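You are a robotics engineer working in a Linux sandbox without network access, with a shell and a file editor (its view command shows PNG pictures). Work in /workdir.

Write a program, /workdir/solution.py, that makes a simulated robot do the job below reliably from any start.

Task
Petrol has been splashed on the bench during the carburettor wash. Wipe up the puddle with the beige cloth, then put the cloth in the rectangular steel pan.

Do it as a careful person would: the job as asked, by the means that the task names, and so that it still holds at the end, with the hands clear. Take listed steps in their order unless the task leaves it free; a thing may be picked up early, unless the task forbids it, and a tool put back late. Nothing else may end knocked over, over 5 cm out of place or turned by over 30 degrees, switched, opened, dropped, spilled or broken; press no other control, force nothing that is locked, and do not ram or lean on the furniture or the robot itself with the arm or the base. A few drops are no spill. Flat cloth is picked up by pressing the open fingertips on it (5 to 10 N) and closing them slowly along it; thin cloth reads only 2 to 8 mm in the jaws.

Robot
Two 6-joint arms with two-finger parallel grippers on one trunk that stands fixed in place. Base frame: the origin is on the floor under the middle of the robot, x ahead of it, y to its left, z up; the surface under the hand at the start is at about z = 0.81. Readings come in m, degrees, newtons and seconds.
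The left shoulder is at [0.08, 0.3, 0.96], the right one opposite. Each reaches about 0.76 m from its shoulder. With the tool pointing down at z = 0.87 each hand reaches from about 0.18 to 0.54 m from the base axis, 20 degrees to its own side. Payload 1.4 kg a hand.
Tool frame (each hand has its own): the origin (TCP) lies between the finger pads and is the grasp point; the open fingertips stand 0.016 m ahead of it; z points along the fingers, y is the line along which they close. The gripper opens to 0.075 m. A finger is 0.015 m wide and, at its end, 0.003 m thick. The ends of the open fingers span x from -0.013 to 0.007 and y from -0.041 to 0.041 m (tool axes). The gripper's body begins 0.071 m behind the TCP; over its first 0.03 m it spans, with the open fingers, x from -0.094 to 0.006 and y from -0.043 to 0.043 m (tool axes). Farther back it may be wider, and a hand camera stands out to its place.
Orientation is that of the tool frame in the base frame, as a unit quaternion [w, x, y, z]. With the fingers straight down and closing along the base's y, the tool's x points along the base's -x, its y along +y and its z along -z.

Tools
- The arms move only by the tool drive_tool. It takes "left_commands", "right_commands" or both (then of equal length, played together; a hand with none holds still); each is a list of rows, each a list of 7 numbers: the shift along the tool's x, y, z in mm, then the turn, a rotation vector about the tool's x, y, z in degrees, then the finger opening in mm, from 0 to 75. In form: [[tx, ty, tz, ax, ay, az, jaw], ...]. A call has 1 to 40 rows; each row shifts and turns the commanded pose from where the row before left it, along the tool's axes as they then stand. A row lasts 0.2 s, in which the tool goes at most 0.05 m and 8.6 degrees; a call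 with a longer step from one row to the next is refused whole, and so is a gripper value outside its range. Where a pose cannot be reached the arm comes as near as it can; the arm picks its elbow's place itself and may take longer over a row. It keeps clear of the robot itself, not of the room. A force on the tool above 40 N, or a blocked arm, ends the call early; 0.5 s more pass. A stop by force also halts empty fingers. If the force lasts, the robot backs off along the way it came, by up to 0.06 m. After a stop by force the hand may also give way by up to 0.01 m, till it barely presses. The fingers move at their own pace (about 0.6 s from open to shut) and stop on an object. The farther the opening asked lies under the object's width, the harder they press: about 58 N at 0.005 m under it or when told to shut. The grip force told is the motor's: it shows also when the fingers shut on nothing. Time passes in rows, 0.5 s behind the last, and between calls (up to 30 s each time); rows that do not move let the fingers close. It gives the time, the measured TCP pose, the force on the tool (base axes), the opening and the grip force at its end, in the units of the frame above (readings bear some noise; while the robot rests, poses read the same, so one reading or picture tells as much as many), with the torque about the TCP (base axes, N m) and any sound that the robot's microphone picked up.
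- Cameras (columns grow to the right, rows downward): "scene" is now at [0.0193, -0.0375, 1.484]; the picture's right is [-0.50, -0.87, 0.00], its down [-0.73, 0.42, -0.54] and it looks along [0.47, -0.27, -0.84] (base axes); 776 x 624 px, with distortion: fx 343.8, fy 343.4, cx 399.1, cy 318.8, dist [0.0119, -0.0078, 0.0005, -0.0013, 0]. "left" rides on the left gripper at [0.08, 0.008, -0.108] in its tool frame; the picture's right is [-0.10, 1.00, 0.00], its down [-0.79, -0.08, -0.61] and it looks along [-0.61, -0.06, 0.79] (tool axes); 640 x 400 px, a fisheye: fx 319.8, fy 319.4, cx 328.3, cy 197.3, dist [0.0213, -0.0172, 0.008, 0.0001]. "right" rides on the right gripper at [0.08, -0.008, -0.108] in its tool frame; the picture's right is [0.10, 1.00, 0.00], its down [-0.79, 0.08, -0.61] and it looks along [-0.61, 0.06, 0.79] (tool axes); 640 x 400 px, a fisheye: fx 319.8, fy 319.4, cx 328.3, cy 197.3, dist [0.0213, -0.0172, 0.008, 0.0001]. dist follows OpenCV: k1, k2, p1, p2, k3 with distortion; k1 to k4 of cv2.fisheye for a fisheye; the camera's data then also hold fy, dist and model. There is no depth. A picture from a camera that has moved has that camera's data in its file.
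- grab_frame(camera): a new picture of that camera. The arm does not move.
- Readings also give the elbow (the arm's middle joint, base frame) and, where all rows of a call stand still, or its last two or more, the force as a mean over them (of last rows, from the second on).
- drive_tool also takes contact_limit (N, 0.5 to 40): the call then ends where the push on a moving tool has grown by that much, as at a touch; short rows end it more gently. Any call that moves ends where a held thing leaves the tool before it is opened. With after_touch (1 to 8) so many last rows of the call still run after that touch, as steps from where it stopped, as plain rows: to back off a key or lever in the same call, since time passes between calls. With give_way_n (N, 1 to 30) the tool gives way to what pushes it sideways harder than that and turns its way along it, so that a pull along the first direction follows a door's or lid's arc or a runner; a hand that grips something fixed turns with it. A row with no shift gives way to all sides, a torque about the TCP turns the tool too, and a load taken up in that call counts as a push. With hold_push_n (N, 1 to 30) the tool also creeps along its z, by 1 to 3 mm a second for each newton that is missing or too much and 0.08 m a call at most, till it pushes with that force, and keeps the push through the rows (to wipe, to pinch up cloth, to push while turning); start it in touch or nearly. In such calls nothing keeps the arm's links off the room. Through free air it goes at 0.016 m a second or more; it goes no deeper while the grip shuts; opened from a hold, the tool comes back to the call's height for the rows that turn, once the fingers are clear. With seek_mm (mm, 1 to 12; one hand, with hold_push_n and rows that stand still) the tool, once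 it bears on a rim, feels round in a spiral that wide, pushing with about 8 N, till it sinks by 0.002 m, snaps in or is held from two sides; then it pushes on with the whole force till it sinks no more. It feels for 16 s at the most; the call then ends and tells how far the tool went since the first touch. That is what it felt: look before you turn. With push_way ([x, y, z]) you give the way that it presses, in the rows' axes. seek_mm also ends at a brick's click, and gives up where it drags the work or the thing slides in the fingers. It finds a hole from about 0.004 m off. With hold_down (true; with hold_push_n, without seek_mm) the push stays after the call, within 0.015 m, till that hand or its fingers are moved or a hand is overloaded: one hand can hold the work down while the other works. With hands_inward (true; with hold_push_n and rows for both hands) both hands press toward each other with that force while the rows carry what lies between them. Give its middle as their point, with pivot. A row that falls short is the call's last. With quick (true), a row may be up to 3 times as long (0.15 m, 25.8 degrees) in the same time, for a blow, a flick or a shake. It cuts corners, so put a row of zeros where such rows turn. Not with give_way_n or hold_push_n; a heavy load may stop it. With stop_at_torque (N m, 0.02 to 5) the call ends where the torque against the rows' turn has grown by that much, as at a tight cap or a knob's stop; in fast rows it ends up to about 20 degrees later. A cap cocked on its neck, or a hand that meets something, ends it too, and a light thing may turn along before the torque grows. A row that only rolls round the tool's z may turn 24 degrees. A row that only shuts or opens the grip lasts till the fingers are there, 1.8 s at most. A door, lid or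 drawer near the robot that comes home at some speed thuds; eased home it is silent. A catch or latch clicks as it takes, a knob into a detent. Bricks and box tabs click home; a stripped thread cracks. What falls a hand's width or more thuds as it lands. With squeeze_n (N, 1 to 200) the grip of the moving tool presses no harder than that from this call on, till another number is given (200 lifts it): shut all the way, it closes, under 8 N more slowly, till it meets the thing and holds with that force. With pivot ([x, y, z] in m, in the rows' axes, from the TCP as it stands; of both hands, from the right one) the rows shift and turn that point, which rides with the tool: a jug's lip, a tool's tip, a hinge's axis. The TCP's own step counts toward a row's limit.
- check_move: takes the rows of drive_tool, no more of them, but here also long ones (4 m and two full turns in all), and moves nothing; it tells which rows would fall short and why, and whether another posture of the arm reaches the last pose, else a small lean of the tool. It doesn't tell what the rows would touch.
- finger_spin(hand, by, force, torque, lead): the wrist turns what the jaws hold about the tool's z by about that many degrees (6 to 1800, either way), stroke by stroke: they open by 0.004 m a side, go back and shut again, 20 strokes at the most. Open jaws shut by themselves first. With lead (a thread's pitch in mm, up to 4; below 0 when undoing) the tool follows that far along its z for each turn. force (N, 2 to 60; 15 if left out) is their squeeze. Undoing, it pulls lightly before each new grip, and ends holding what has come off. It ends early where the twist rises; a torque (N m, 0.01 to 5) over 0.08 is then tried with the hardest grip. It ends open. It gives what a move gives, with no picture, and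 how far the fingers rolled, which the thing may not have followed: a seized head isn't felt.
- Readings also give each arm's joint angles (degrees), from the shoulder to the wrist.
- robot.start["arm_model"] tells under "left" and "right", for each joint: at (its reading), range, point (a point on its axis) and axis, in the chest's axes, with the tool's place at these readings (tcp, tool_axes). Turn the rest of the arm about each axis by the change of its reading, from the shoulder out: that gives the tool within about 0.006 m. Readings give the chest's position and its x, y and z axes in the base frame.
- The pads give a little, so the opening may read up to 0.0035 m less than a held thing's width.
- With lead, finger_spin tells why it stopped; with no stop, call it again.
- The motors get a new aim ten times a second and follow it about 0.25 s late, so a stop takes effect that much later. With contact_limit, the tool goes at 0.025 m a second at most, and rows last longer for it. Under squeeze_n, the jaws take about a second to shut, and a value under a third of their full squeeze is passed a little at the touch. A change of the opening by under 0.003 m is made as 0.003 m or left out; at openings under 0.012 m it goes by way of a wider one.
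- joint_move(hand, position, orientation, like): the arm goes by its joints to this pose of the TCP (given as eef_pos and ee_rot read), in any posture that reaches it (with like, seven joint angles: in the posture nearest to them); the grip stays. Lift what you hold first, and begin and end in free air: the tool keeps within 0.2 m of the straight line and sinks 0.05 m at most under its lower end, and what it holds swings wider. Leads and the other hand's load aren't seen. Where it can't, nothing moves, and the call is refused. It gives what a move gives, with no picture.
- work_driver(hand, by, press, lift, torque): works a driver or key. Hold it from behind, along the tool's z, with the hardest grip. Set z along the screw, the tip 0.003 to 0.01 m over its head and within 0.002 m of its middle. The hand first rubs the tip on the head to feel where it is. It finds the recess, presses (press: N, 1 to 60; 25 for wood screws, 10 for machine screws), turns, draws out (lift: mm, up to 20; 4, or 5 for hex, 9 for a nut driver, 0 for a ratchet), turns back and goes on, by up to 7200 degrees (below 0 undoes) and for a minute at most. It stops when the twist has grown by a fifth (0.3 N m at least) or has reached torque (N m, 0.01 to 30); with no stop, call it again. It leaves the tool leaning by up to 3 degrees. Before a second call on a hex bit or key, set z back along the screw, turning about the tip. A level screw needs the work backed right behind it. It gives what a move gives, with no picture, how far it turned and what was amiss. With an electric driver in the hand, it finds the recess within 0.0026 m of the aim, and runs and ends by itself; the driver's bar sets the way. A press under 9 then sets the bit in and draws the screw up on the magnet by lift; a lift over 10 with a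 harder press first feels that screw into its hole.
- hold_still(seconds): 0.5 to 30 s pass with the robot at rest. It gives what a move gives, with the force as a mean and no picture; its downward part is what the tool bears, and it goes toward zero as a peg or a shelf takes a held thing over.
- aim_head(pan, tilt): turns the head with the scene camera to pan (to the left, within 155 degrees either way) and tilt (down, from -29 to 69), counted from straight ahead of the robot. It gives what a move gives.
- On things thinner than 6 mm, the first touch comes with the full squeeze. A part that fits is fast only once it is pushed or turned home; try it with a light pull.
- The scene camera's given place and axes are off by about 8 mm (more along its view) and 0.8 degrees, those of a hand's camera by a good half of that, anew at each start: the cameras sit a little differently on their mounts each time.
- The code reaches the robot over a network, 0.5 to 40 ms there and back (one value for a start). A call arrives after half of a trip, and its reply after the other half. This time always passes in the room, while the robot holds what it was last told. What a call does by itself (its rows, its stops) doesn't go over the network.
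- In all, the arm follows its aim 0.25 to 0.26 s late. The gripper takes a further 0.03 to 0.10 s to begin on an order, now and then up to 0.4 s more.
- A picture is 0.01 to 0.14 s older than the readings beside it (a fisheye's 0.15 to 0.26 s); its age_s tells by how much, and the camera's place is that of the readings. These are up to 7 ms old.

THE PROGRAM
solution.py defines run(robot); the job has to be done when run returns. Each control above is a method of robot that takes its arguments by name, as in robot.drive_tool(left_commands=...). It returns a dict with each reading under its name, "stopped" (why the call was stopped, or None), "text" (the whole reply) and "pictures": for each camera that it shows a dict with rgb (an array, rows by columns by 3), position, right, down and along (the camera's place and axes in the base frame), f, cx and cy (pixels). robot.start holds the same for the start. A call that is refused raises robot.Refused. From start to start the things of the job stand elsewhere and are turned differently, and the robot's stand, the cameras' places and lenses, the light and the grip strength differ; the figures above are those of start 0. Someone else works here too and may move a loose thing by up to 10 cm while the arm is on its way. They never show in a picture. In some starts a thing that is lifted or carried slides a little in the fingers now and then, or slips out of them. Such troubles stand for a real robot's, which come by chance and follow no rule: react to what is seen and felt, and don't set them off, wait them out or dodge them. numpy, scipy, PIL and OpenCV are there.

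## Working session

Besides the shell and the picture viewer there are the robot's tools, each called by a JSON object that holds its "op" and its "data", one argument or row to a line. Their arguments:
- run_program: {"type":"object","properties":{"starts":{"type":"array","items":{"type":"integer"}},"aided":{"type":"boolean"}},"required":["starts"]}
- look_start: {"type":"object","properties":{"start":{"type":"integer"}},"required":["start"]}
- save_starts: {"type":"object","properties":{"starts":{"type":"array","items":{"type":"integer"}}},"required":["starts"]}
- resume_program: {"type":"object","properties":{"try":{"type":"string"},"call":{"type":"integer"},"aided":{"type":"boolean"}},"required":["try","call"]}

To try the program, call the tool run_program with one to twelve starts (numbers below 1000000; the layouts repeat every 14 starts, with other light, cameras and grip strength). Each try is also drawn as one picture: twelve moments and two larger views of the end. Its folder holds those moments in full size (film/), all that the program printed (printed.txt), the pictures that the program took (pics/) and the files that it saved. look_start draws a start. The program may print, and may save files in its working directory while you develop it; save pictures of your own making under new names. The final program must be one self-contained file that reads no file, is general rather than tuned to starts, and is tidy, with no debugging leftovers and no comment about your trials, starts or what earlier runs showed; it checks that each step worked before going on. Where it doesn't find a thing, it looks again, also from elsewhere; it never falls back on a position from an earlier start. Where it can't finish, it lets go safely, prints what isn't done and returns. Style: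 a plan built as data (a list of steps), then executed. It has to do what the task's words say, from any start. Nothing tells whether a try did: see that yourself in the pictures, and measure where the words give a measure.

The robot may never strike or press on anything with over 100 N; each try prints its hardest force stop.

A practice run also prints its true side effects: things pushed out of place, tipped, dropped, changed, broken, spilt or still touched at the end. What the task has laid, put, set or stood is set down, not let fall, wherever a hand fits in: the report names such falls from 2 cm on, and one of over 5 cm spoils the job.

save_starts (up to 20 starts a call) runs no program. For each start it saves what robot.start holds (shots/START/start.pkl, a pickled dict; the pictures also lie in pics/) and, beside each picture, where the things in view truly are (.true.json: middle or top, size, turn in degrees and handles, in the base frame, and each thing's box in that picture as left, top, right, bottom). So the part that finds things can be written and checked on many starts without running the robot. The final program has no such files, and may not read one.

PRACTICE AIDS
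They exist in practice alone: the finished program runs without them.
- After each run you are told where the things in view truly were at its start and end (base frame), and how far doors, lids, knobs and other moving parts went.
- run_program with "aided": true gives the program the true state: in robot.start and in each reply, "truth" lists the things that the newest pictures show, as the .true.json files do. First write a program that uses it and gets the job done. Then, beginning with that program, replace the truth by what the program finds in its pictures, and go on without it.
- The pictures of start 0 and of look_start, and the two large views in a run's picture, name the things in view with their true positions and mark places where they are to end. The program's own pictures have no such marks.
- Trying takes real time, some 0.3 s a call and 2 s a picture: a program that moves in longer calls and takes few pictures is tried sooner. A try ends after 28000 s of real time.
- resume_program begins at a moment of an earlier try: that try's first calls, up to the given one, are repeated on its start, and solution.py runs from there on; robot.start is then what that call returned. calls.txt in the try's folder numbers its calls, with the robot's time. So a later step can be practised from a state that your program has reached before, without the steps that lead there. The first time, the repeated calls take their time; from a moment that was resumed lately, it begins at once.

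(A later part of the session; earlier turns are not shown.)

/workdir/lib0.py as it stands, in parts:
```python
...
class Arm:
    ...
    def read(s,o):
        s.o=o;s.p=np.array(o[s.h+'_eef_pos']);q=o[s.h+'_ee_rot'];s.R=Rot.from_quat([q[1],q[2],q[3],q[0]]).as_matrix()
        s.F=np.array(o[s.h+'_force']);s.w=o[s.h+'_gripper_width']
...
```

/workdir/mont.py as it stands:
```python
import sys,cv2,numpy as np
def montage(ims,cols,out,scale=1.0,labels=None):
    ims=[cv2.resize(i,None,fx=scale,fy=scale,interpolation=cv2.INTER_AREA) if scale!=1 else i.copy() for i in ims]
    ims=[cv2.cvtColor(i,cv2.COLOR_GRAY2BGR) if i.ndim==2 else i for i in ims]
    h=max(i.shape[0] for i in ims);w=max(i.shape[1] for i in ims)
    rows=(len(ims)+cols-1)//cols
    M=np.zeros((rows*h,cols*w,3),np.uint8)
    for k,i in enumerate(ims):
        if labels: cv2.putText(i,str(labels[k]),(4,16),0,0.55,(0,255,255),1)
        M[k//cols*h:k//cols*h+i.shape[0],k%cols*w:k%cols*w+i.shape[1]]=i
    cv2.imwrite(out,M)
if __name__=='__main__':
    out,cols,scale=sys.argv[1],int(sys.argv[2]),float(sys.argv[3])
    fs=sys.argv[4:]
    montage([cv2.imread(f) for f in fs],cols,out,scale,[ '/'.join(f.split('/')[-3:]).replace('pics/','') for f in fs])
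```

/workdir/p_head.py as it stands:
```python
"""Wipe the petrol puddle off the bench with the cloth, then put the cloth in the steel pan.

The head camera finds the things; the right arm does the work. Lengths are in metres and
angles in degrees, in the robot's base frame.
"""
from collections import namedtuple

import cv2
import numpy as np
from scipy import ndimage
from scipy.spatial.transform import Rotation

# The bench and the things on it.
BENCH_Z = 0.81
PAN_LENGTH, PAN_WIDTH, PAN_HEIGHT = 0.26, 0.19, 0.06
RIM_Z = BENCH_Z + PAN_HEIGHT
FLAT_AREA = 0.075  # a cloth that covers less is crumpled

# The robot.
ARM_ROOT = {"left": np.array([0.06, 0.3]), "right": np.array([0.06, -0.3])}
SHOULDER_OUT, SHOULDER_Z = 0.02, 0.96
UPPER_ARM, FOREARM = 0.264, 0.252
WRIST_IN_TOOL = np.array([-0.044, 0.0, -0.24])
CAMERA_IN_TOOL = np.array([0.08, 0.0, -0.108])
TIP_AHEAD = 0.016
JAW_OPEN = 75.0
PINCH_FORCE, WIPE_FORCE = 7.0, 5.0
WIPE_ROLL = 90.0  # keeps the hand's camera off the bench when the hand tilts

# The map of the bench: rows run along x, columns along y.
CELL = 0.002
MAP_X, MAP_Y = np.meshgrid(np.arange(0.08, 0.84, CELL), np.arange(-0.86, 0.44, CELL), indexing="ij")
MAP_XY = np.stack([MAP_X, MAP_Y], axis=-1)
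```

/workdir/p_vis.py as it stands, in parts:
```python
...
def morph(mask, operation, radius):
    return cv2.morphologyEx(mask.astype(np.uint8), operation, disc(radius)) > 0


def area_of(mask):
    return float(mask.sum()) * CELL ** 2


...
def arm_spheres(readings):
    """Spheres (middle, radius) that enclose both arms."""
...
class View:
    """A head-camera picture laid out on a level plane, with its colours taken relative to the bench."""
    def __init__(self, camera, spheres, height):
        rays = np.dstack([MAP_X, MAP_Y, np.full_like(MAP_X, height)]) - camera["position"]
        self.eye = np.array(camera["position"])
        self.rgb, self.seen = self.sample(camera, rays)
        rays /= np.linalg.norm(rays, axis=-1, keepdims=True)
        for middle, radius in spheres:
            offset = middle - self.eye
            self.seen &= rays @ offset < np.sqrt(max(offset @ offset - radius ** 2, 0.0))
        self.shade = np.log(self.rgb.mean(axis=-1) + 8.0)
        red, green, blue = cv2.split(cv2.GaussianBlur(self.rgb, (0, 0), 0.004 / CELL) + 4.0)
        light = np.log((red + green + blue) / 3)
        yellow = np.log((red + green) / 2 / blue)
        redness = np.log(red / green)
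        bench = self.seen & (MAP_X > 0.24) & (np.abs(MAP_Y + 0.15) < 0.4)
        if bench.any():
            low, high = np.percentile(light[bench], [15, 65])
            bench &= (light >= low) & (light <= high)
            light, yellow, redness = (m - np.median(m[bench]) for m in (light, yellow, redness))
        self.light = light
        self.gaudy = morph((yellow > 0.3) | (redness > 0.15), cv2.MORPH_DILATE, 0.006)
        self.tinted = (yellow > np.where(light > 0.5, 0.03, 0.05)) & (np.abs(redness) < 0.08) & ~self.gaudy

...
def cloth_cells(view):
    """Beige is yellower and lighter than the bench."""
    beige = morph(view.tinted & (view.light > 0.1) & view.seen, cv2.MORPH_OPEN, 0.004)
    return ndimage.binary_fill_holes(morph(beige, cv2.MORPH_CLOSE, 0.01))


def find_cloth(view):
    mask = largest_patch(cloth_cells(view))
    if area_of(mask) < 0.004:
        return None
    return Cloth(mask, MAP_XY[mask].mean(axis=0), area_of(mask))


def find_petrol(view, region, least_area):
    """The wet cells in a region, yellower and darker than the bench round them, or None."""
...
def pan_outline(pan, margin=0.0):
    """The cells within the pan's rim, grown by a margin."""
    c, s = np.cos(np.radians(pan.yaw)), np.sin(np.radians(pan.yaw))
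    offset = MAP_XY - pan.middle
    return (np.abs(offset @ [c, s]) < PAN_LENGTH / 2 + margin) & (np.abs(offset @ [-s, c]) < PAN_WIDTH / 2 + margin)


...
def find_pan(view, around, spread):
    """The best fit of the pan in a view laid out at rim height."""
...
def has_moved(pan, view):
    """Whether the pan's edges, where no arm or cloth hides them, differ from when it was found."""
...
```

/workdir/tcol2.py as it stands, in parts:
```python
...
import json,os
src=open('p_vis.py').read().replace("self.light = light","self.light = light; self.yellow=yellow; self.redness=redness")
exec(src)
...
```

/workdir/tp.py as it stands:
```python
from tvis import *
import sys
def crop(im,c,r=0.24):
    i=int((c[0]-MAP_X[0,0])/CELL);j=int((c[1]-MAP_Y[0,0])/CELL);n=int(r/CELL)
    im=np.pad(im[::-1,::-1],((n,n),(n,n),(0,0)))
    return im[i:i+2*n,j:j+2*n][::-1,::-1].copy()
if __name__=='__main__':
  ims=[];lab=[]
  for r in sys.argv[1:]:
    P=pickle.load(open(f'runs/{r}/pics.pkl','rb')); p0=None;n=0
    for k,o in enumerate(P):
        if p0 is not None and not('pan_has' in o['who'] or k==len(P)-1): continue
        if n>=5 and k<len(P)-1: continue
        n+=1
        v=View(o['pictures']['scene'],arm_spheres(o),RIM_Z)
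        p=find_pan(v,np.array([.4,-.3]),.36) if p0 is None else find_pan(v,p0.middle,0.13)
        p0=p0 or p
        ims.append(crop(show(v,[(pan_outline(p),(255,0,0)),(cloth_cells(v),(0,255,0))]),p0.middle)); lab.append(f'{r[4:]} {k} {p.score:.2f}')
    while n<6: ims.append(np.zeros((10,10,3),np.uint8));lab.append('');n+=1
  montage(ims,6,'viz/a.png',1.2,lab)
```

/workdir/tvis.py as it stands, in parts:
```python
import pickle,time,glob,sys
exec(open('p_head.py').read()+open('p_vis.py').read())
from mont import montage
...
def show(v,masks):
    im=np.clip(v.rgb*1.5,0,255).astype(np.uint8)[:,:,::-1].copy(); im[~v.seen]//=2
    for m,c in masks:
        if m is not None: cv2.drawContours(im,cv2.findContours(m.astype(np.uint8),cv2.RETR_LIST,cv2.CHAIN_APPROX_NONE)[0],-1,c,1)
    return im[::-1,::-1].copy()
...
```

View /workdir/viz/a.png

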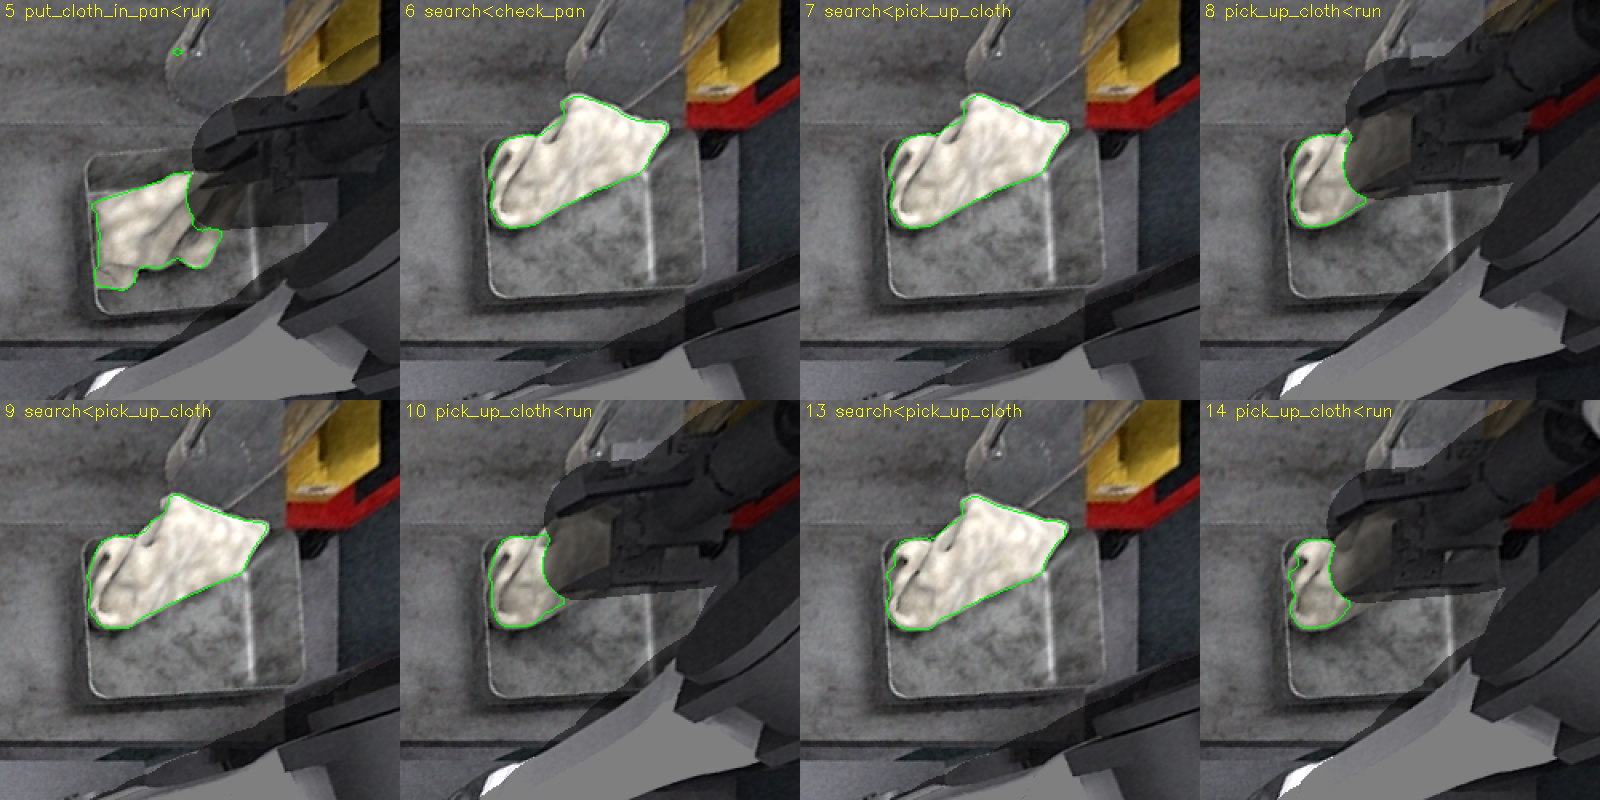

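```bash
cd /workdir && cat > tpart.py <<'EOF'
from tvis import *
from tp import crop
P=pickle.load(open('runs/009_start11/pics.pkl','rb')); ims=[];lab=[]
for k in range(0,5):
    v=View(P[k]['pictures']['scene'],arm_spheres(P[k]),BENCH_Z)
    if k==0: w0=w=find_petrol(v,(MAP_X>0.2)&(MAP_Y>-0.3),0.001)
    else: w=find_petrol(v,morph(w0,cv2.MORPH_DILATE,0.08),0.0001)
    if k in(0,3,4): ims.append(crop(show(v,[(cloth_cells(v),(0,255,0)),(w,(0,0,255))]),[.45,0],.25)); lab.append(f"{k} {P[k]['who']} {0 if w is None else area_of(w)*1e4:.0f}")
for r,c in [('009_start0',[.4,-.25]),('009_start2',[.38,-.46]),('009_start1',[.38,-.46]),('009_start5',[.33,-.46])]:
    P=pickle.load(open(f'runs/{r}/pics.pkl','rb'))
    ks=[k for k,o in enumerate(P) if o['who'].startswith('pick_up')][1]
    for k in (ks-1,ks,len(P)-1):
        v=View(P[k]['pictures']['scene'],arm_spheres(P[k]),BENCH_Z+0.025)
        ims.append(crop(show(v,[(cloth_cells(v),(0,255,0))]),c if k<len(P)-1 else [.35,-.5],.25)); lab.append(f"{r} {k}")
montage(ims,6,'viz/a.png',1.1,lab)
EOF
python3 tpart.py; grep -A14 "picture 4" runs/009_start0/log.txt | cut -c1-220;  grep -h -A30 "picture 5" runs/009_start2/log.txt | cut -c1-220
```

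```text
25 picture 4 pick_up_cloth<run
26 dp=[7, 2, 45] da=[0, -1, 0] t=54.8 touch_down<press_down<pick_up_cloth r n=20 {'contact_limit': 5.0} p=[0.3867, -0.2178, 0.8554] F=[-0.5, 0.5, 1.8] w=0.0751 q=[14.1, 21.0, 0.0, 107.8, 42.3, 90.1, 0.2] stopped in row 1
27 dp=[2, 0, -4] da=[0, -1, 0] t=56.1 set_jaw<press_down<pick_up_cloth r n=4 {'hold_push_n': 7.0} p=[0.3882, -0.2177, 0.8518] F=[-1.5, 0.5, 5.3] w=0.0751 q=[14.1, 21.2, 0.0, 108.4, 41.0, 90.1, 0.2]  (16s)
28 dp=[3, 3, -11] da=[-1, -2, 0] t=60.2 set_jaw<pick_up_cloth<run r n=10 {'hold_push_n': 7.0} p=[0.3898, -0.2146, 0.8444] F=[-2.5, -1.5, 7.9] w=0.0136 q=[14.2, 21.7, 0.0, 109.6, 38.4, 89.3, 0.2]  (110s)
29 dp=[-7, -1, -23] da=[-1, 0, 0] t=61.4 rise<pick_up_cloth<run r n=3  p=[0.3832, -0.2157, 0.8818] F=[-0.1, -0.9, -3.9] w=0.0133 q=[14.2, 19.0, 0.0, 104.1, 48.8, 89.1, 0.1]  (30s)
30 dp=[-2, 0, -3] da=[-1, 1, 0] t=63.3 follow<move<rise r n=7  p=[0.381, -0.2161, 1.0773] F=[4.1, -1.1, 2.0] w=0.0133 q=[14.3, 11.0, 0.0, 69.2, 82.3, 89.2, 0.0]  (45s)
31 dp=[-4, -2, -4] da=[1, 0, -2] t=66.9 follow<move<wipe r n=15  p=[0.3841, -0.2141, 1.2559] F=[2.0, 1.3, 1.2] w=0.0119 q=[3.3, -0.5, 0.0, 51.3, 84.1, 81.6, 79.5]  (87s)
32 dp=[11, -1, 15] da=[-3, -1, 1] t=70.2 follow<move<wipe r n=14  p=[0.4103, -0.0857, 0.8852] F=[-0.4, 0.2, 2.6] w=0.0116 q=[24.3, 14.6, 0.0, 115.3, 25.6, 87.4, 84.1]  (71s)
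33 dp=[9, 5, 54] da=[-5, -1, 2] t=72.5 touch_down<press_down<wipe r n=14 {'contact_limit': 5.0} p=[0.4197, -0.0809, 0.8637] F=[1.8, 0.4, -0.1] w=0.0116 q=[24.2, 17.6, 0.0, 118.3, 17.1, 87.1, 85.1] stopped in row 8 (right
34 dp=[2, 0, -3] da=[-6, -1, 2] t=73.8 set_jaw<press_down<wipe r n=4 {'hold_push_n': 5.0} p=[0.4218, -0.0805, 0.8611] F=[-0.1, 0.4, 4.6] w=0.0116 q=[24.2, 18.0, 0.0, 118.7, 15.8, 87.1, 85.1]  (30s)
35 dp=[29, 2, -3] da=[-10, -4, 3] t=81.3 follow<wipe<run r n=35 {'hold_push_n': 5.0} p=[0.4912, 0.1428, 0.8577] F=[1.6, -1.2, 6.6] w=0.0113 q=[41.8, 55.0, 0.0, 61.1, 29.7, 90.5, 87.7]  (196s)
36 dp=[-21, -5, -49] da=[-5, -3, 2] t=82.5 rise<wipe<run r n=3  p=[0.4703, 0.1374, 0.8691] F=[-1.2, -1.2, -1.8] w=0.0116 q=[42.7, 53.6, 0.0, 58.5, 38.7, 90.4, 88.0]  (27s)
37 dp=[-7, -4, 0] da=[-3, -2, 2] t=83.5 follow<move<rise r n=2  p=[0.4638, 0.1333, 0.9096] F=[9.2, 8.9, 0.7] w=0.0116 q=[42.9, 47.6, 0.0, 61.3, 39.6, 90.3, 88.3]  (20s)
38 dp=[-19, 1, -7] da=[-5, -2, 1] t=85.8 follow<move<wipe r n=9  p=[0.3236, -0.0163, 1.073] F=[2.8, 3.4, 1.6] w=0.0116 q=[40.6, 2.8, 0.0, 86.2, 63.8, 89.9, 87.4]  (41s)
39 dp=[-26, -11, -18] da=[-1, -1, 1] t=88.4 follow<move<search r n=10  p=[0.3622, -0.223, 1.2422] F=[0.2, 0.3, -0.5] w=0.0113 q=[1.1, -11.5, 0.0, 68.2, 76.2, 80.2, 81.4]  (48s)
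35 picture 5 pick_up_cloth<run
36 dp=[6, 5, 32] da=[-2, -2, 1] t=78.1 touch_down<press_down<pick_up_cloth r n=20 {'contact_limit': 5.0} p=[0.388, -0.4593, 0.8424] F=[-0.5, 0.4, 1.5] w=0.075 q=[-27.8, 26.6, 0.0, 103.0, 40.3, 87.6, 6.6] stopped in row 1
37 dp=[2, -1, -3] da=[-3, -2, 1] t=79.4 set_jaw<press_down<pick_up_cloth r n=4 {'hold_push_n': 7.0} p=[0.3895, -0.4602, 0.8395] F=[1.6, -1.2, 6.1] w=0.075 q=[-27.9, 26.7, 0.0, 103.5, 39.0, 87.6, 6.6]  (21s)
38 dp=[8, -5, -6] da=[-2, -4, 2] t=83.2 set_jaw<pick_up_cloth<run r n=10 {'hold_push_n': 7.0} p=[0.3959, -0.4643, 0.8363] F=[-1.9, 0.0, 9.3] w=0.0146 q=[-27.7, 27.1, 0.0, 103.8, 36.7, 88.1, 6.8]  (94s)
39 dp=[-12, 5, -29] da=[-2, -1, 1] t=84.3 rise<pick_up_cloth<run r n=3  p=[0.3841, -0.4592, 0.8672] F=[0.1, 0.3, -3.3] w=0.0143 q=[-27.9, 24.7, 0.0, 99.7, 46.5, 87.9, 6.6]  (38s)
40 dp=[-10, -5, 2] da=[-2, -1, 2] t=86.5 follow<move<rise r n=8  p=[0.3738, -0.4642, 1.082] F=[-3.2, 1.9, -6.0] w=0.0143 q=[-29.4, 14.6, 0.0, 64.0, 81.8, 87.5, 4.9]  (65s)
41 dp=[-2, -1, -32] da=[-2, -2, 2] t=87.5 rise<hover_over_pan<_h r n=3  p=[0.372, -0.4648, 1.1103] F=[-1.8, 1.6, -2.3] w=0.0143 q=[-29.7, 16.5, 0.0, 54.3, 88.0, 87.3, 4.9]  (29s)
     ['right hand out of reach, approached as far as the arm can: row 2 (row 2: joint 4 at its end (1 is at the shoulder); short by 0.02 m and 0.0 degrees)']
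42 dp=[-1, -1, -10] da=[0, 2, 0] t=89.4 follow<move<rise r n=7  p=[0.3708, -0.4662, 1.2502] F=[2.5, -1.0, 5.8] w=0.0139 q=[-29.6, 3.2, 0.0, 46.9, 75.9, 88.3, 5.2]  (58s)
43 dp=[-6, -2, -8] da=[0, 1, 0] t=90.1 follow<move<hover_over_pan r n=1  p=[0.377, -0.4602, 1.2523] F=[0.6, -0.6, 1.9] w=0.0139 q=[-28.3, 3.7, 0.0, 46.1, 75.8, 88.4, 5.7]  (22s)
44 picture 6 hover_over_pan<_h
     moved False
45 dp=[6, -1, 2] da=[-1, -1, 0] t=94.2 follow<move<put_cloth_in_pan r n=17  p=[0.3893, -0.4591, 0.9317] F=[3.7, -2.3, 2.8] w=0.0139 q=[-26.9, 22.4, 0.0, 87.8, 60.7, 89.1, 6.0]  (96s)
46 picture 7 put_cloth_in_pan<run
     moved False
47 dp=[7, 1, 7] da=[-1, -1, 0] t=98.3 touch_down<set_cloth_down<_set_down r n=16 {'contact_limit': 8.0} p=[0.3902, -0.4572, 0.8482] F=[-0.4, -0.1, 3.1] w=0.0139 q=[-26.6, 26.8, 0.0, 101.1, 42.6, 89.1, 6.1]  (88s)
48 dp=[6, 1, 5] da=[-1, -1, 0] t=99.4 set_jaw<set_cloth_down<_set_down r n=2  p=[0.3893, -0.4574, 0.8465] F=[-1.2, -0.8, 2.9] w=0.045 q=[-26.6, 27.1, 0.0, 101.1, 42.7, 89.3, 6.1]  (20s)
49 dp=[-7, 3, -12] da=[0, 1, 0] t=100.6 rise<set_cloth_down<_set_down r n=3  p=[0.3825, -0.454, 0.8945] F=[-1.6, 0.2, -3.6] w=0.045 q=[-26.6, 23.9, 0.0, 94.3, 54.7, 89.3, 6.0]  (15s)
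50 dp=[-4, 0, -12] da=[0, 1, 0] t=102.3 follow<move<rise r n=6  p=[0.3781, -0.4539, 1.0683] F=[4.2, -2.4, 2.5] w=0.045 q=[-26.8, 14.3, 0.0, 67.4, 79.9, 89.3, 5.2]  (6s)
51 dp=[-5, -3, -8] da=[0, 0, 0] t=104.6 follow<move<search r n=9  p=[0.1639, -0.5719, 1.0718] F=[2.2, -1.7, 0.9] w=0.045 q=[-69.4, 1.8, 0.0, 80.9, 80.5, 89.1, -1.4]  (2s)
52 picture 8 search<check_pan
     moved False
```

View /workdir/viz/a.png

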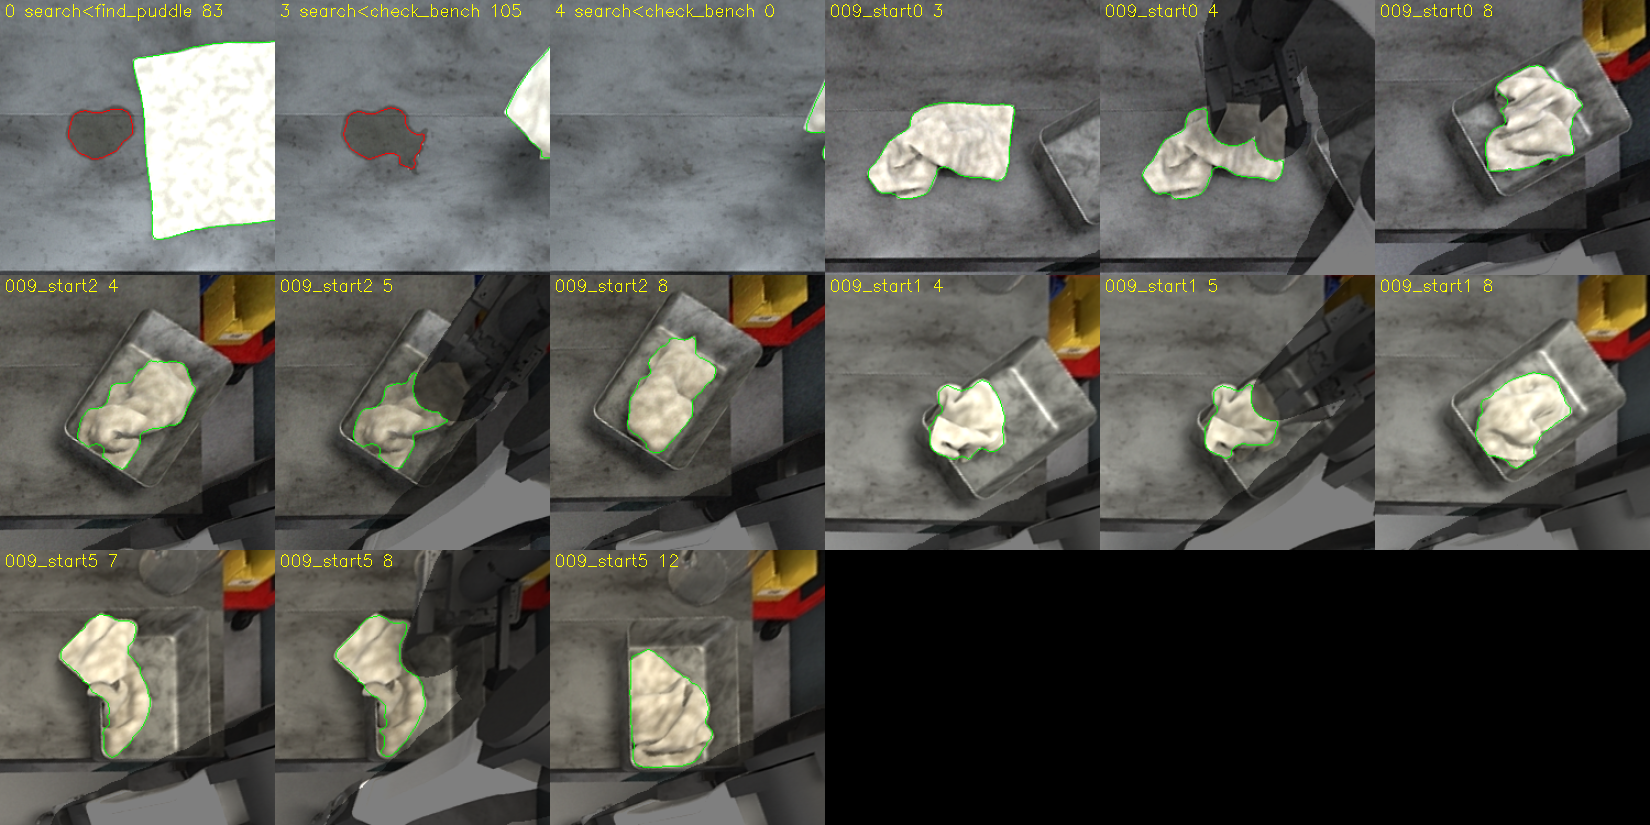

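```bash
cd /workdir && cat > tdiff.py <<'EOF'
from tvis import *
from tp import crop
import sys
exec(open('p_vis.py').read().replace("self.light = light","self.light = light; self.yellow=yellow; self.redness=redness"))
def cm(m,lo,hi): return cv2.applyColorMap(np.clip((m-lo)/(hi-lo)*255,0,255).astype(np.uint8),cv2.COLORMAP_JET)[::-1,::-1].copy()
ims=[];lab=[]
for r in sys.argv[1:]:
    P=pickle.load(open(f'runs/{r}/pics.pkl','rb'))
    a,b=(View(P[k]['pictures']['scene'],arm_spheres(P[k]),BENCH_Z) for k in (0,-1))
    c=[.45,.05]
    ims+=[crop(x,c,.2) for x in (cm(b.light-a.light,-.15,.15),cm(b.yellow,-.05,.1))]; lab+=[r[4:],'']
montage(ims,8,'viz/a.png',1.0,lab)
EOF
python3 tdiff.py 008_start32 008_start33 008_start34 008_start35 008_start36 008_start38 008_start39 009_start0 009_start11 009_start13 009_start2 009_start8 009_start5 009_start1 007_start3 009_start10
```

```text
(no output)
```

View /workdir/viz/a.png

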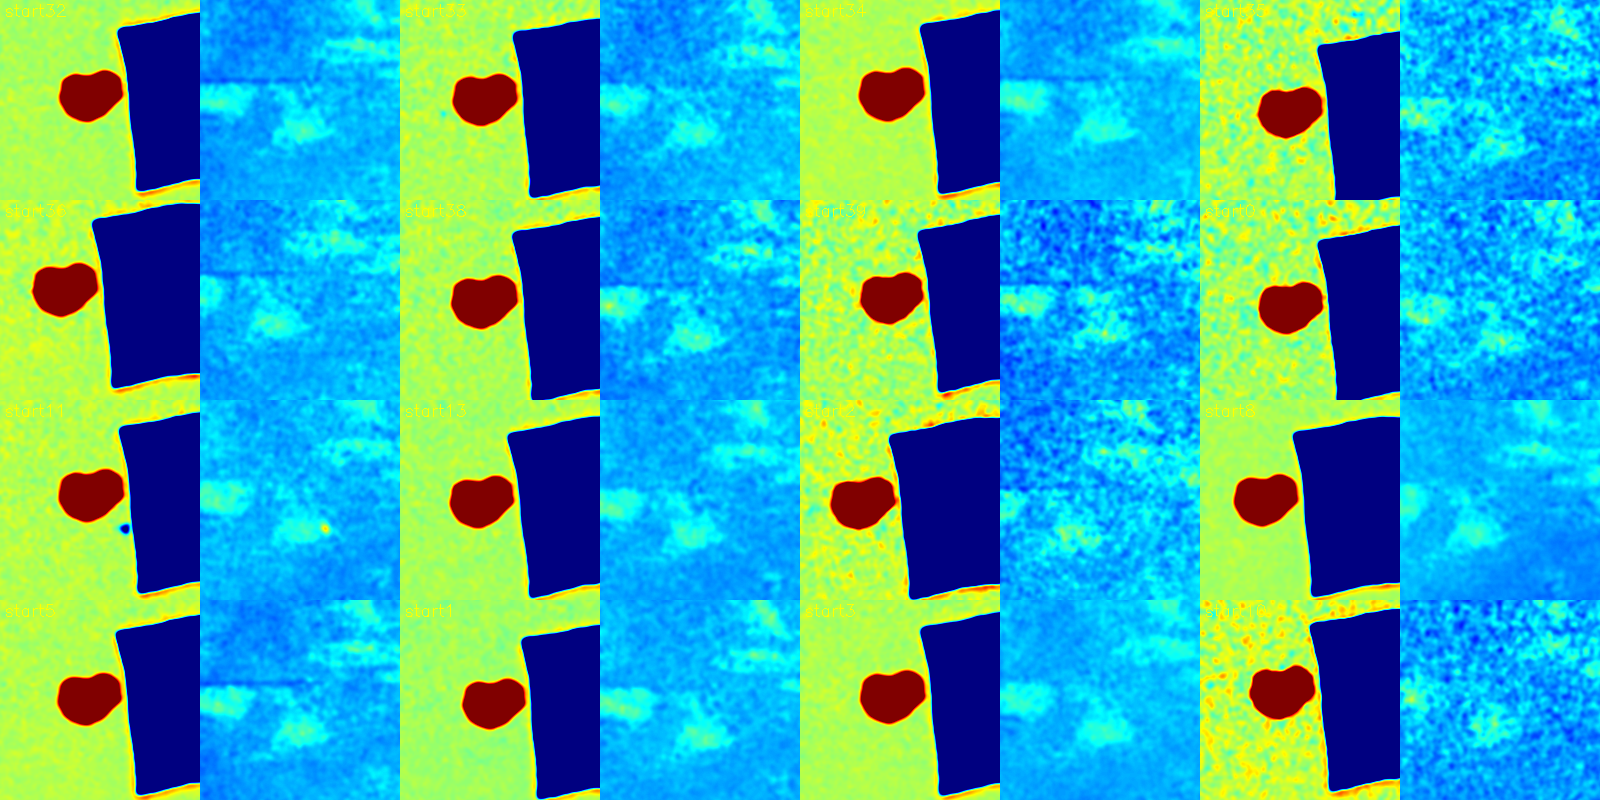

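```bash
cd /workdir && cat > tout.py <<'EOF'
from tvis import *
import sys
R=[r for p in sys.argv[1:] for r in sorted(glob.glob(f'runs/{p}*')) if glob.glob(r+'/pics.pkl')]
for r in R:
    P=pickle.load(open(r+'/pics.pkl','rb'))
    v0=View(P[0]['pictures']['scene'],arm_spheres(P[0]),RIM_Z); p=find_pan(v0,np.array([.35,-.5]),.1)
    for o in P:
        if 'check_pan' not in o['who']: continue
        v=View(o['pictures']['scene'],arm_spheres(o),RIM_Z); c=find_cloth(v)
        q=find_pan(v,p.middle,.1) if has_moved(p,v) else p
        u=(v.eye[:2]-q.middle); u/=np.linalg.norm(u)
        print(r[5:],'area %.0f'%(1e4*c.area),[round(1e4*area_of(c.mask&~pan_outline(q._replace(middle=q.middle+s*u),m)),1) for s,m in [(0,.01),(0,0),(.01,.003),(.015,0),(.02,0)]])
EOF
python3 tout.py 007 008 009
```

```text
007_start0 area 198 [0.0, 1.3, 0.0, 0.0, 0.0]
007_start2 area 178 [0.0, 0.0, 0.0, 0.0, 0.0]
007_start3 area 231 [0.0, 0.0, 0.0, 0.4, 1.5]
008_start32 area 208 [0.0, 0.0, 0.0, 0.0, 0.0]
008_start33 area 198 [0.0, 0.0, 0.0, 0.0, 0.0]
008_start34 area 242 [0.0, 5.4, 0.0, 0.0, 0.0]
008_start35 area 227 [0.0, 0.4, 0.0, 0.0, 0.0]
008_start36 area 203 [0.0, 1.2, 0.0, 0.0, 0.0]
008_start38 area 181 [0.0, 1.0, 0.0, 0.0, 0.0]
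008_start39 area 173 [0.0, 0.0, 0.0, 0.0, 0.0]
009_start0 area 212 [0.0, 0.0, 0.0, 0.0, 0.0]
009_start1 area 173 [0.0, 0.0, 0.0, 0.0, 0.0]
009_start10 area 191 [17.8, 30.7, 35.0, 46.2, 51.5]
009_start11 area 163 [0.0, 0.2, 0.0, 0.0, 0.0]
009_start13 area 166 [0.0, 0.0, 0.0, 0.0, 0.0]
009_start2 area 180 [0.0, 0.0, 0.0, 0.0, 0.0]
009_start5 area 205 [39.0, 52.5, 36.4, 36.4, 31.8]
009_start5 area 224 [0.0, 0.0, 0.0, 0.0, 0.0]
009_start8 area 208 [0.0, 0.3, 0.0, 0.0, 0.0]
```

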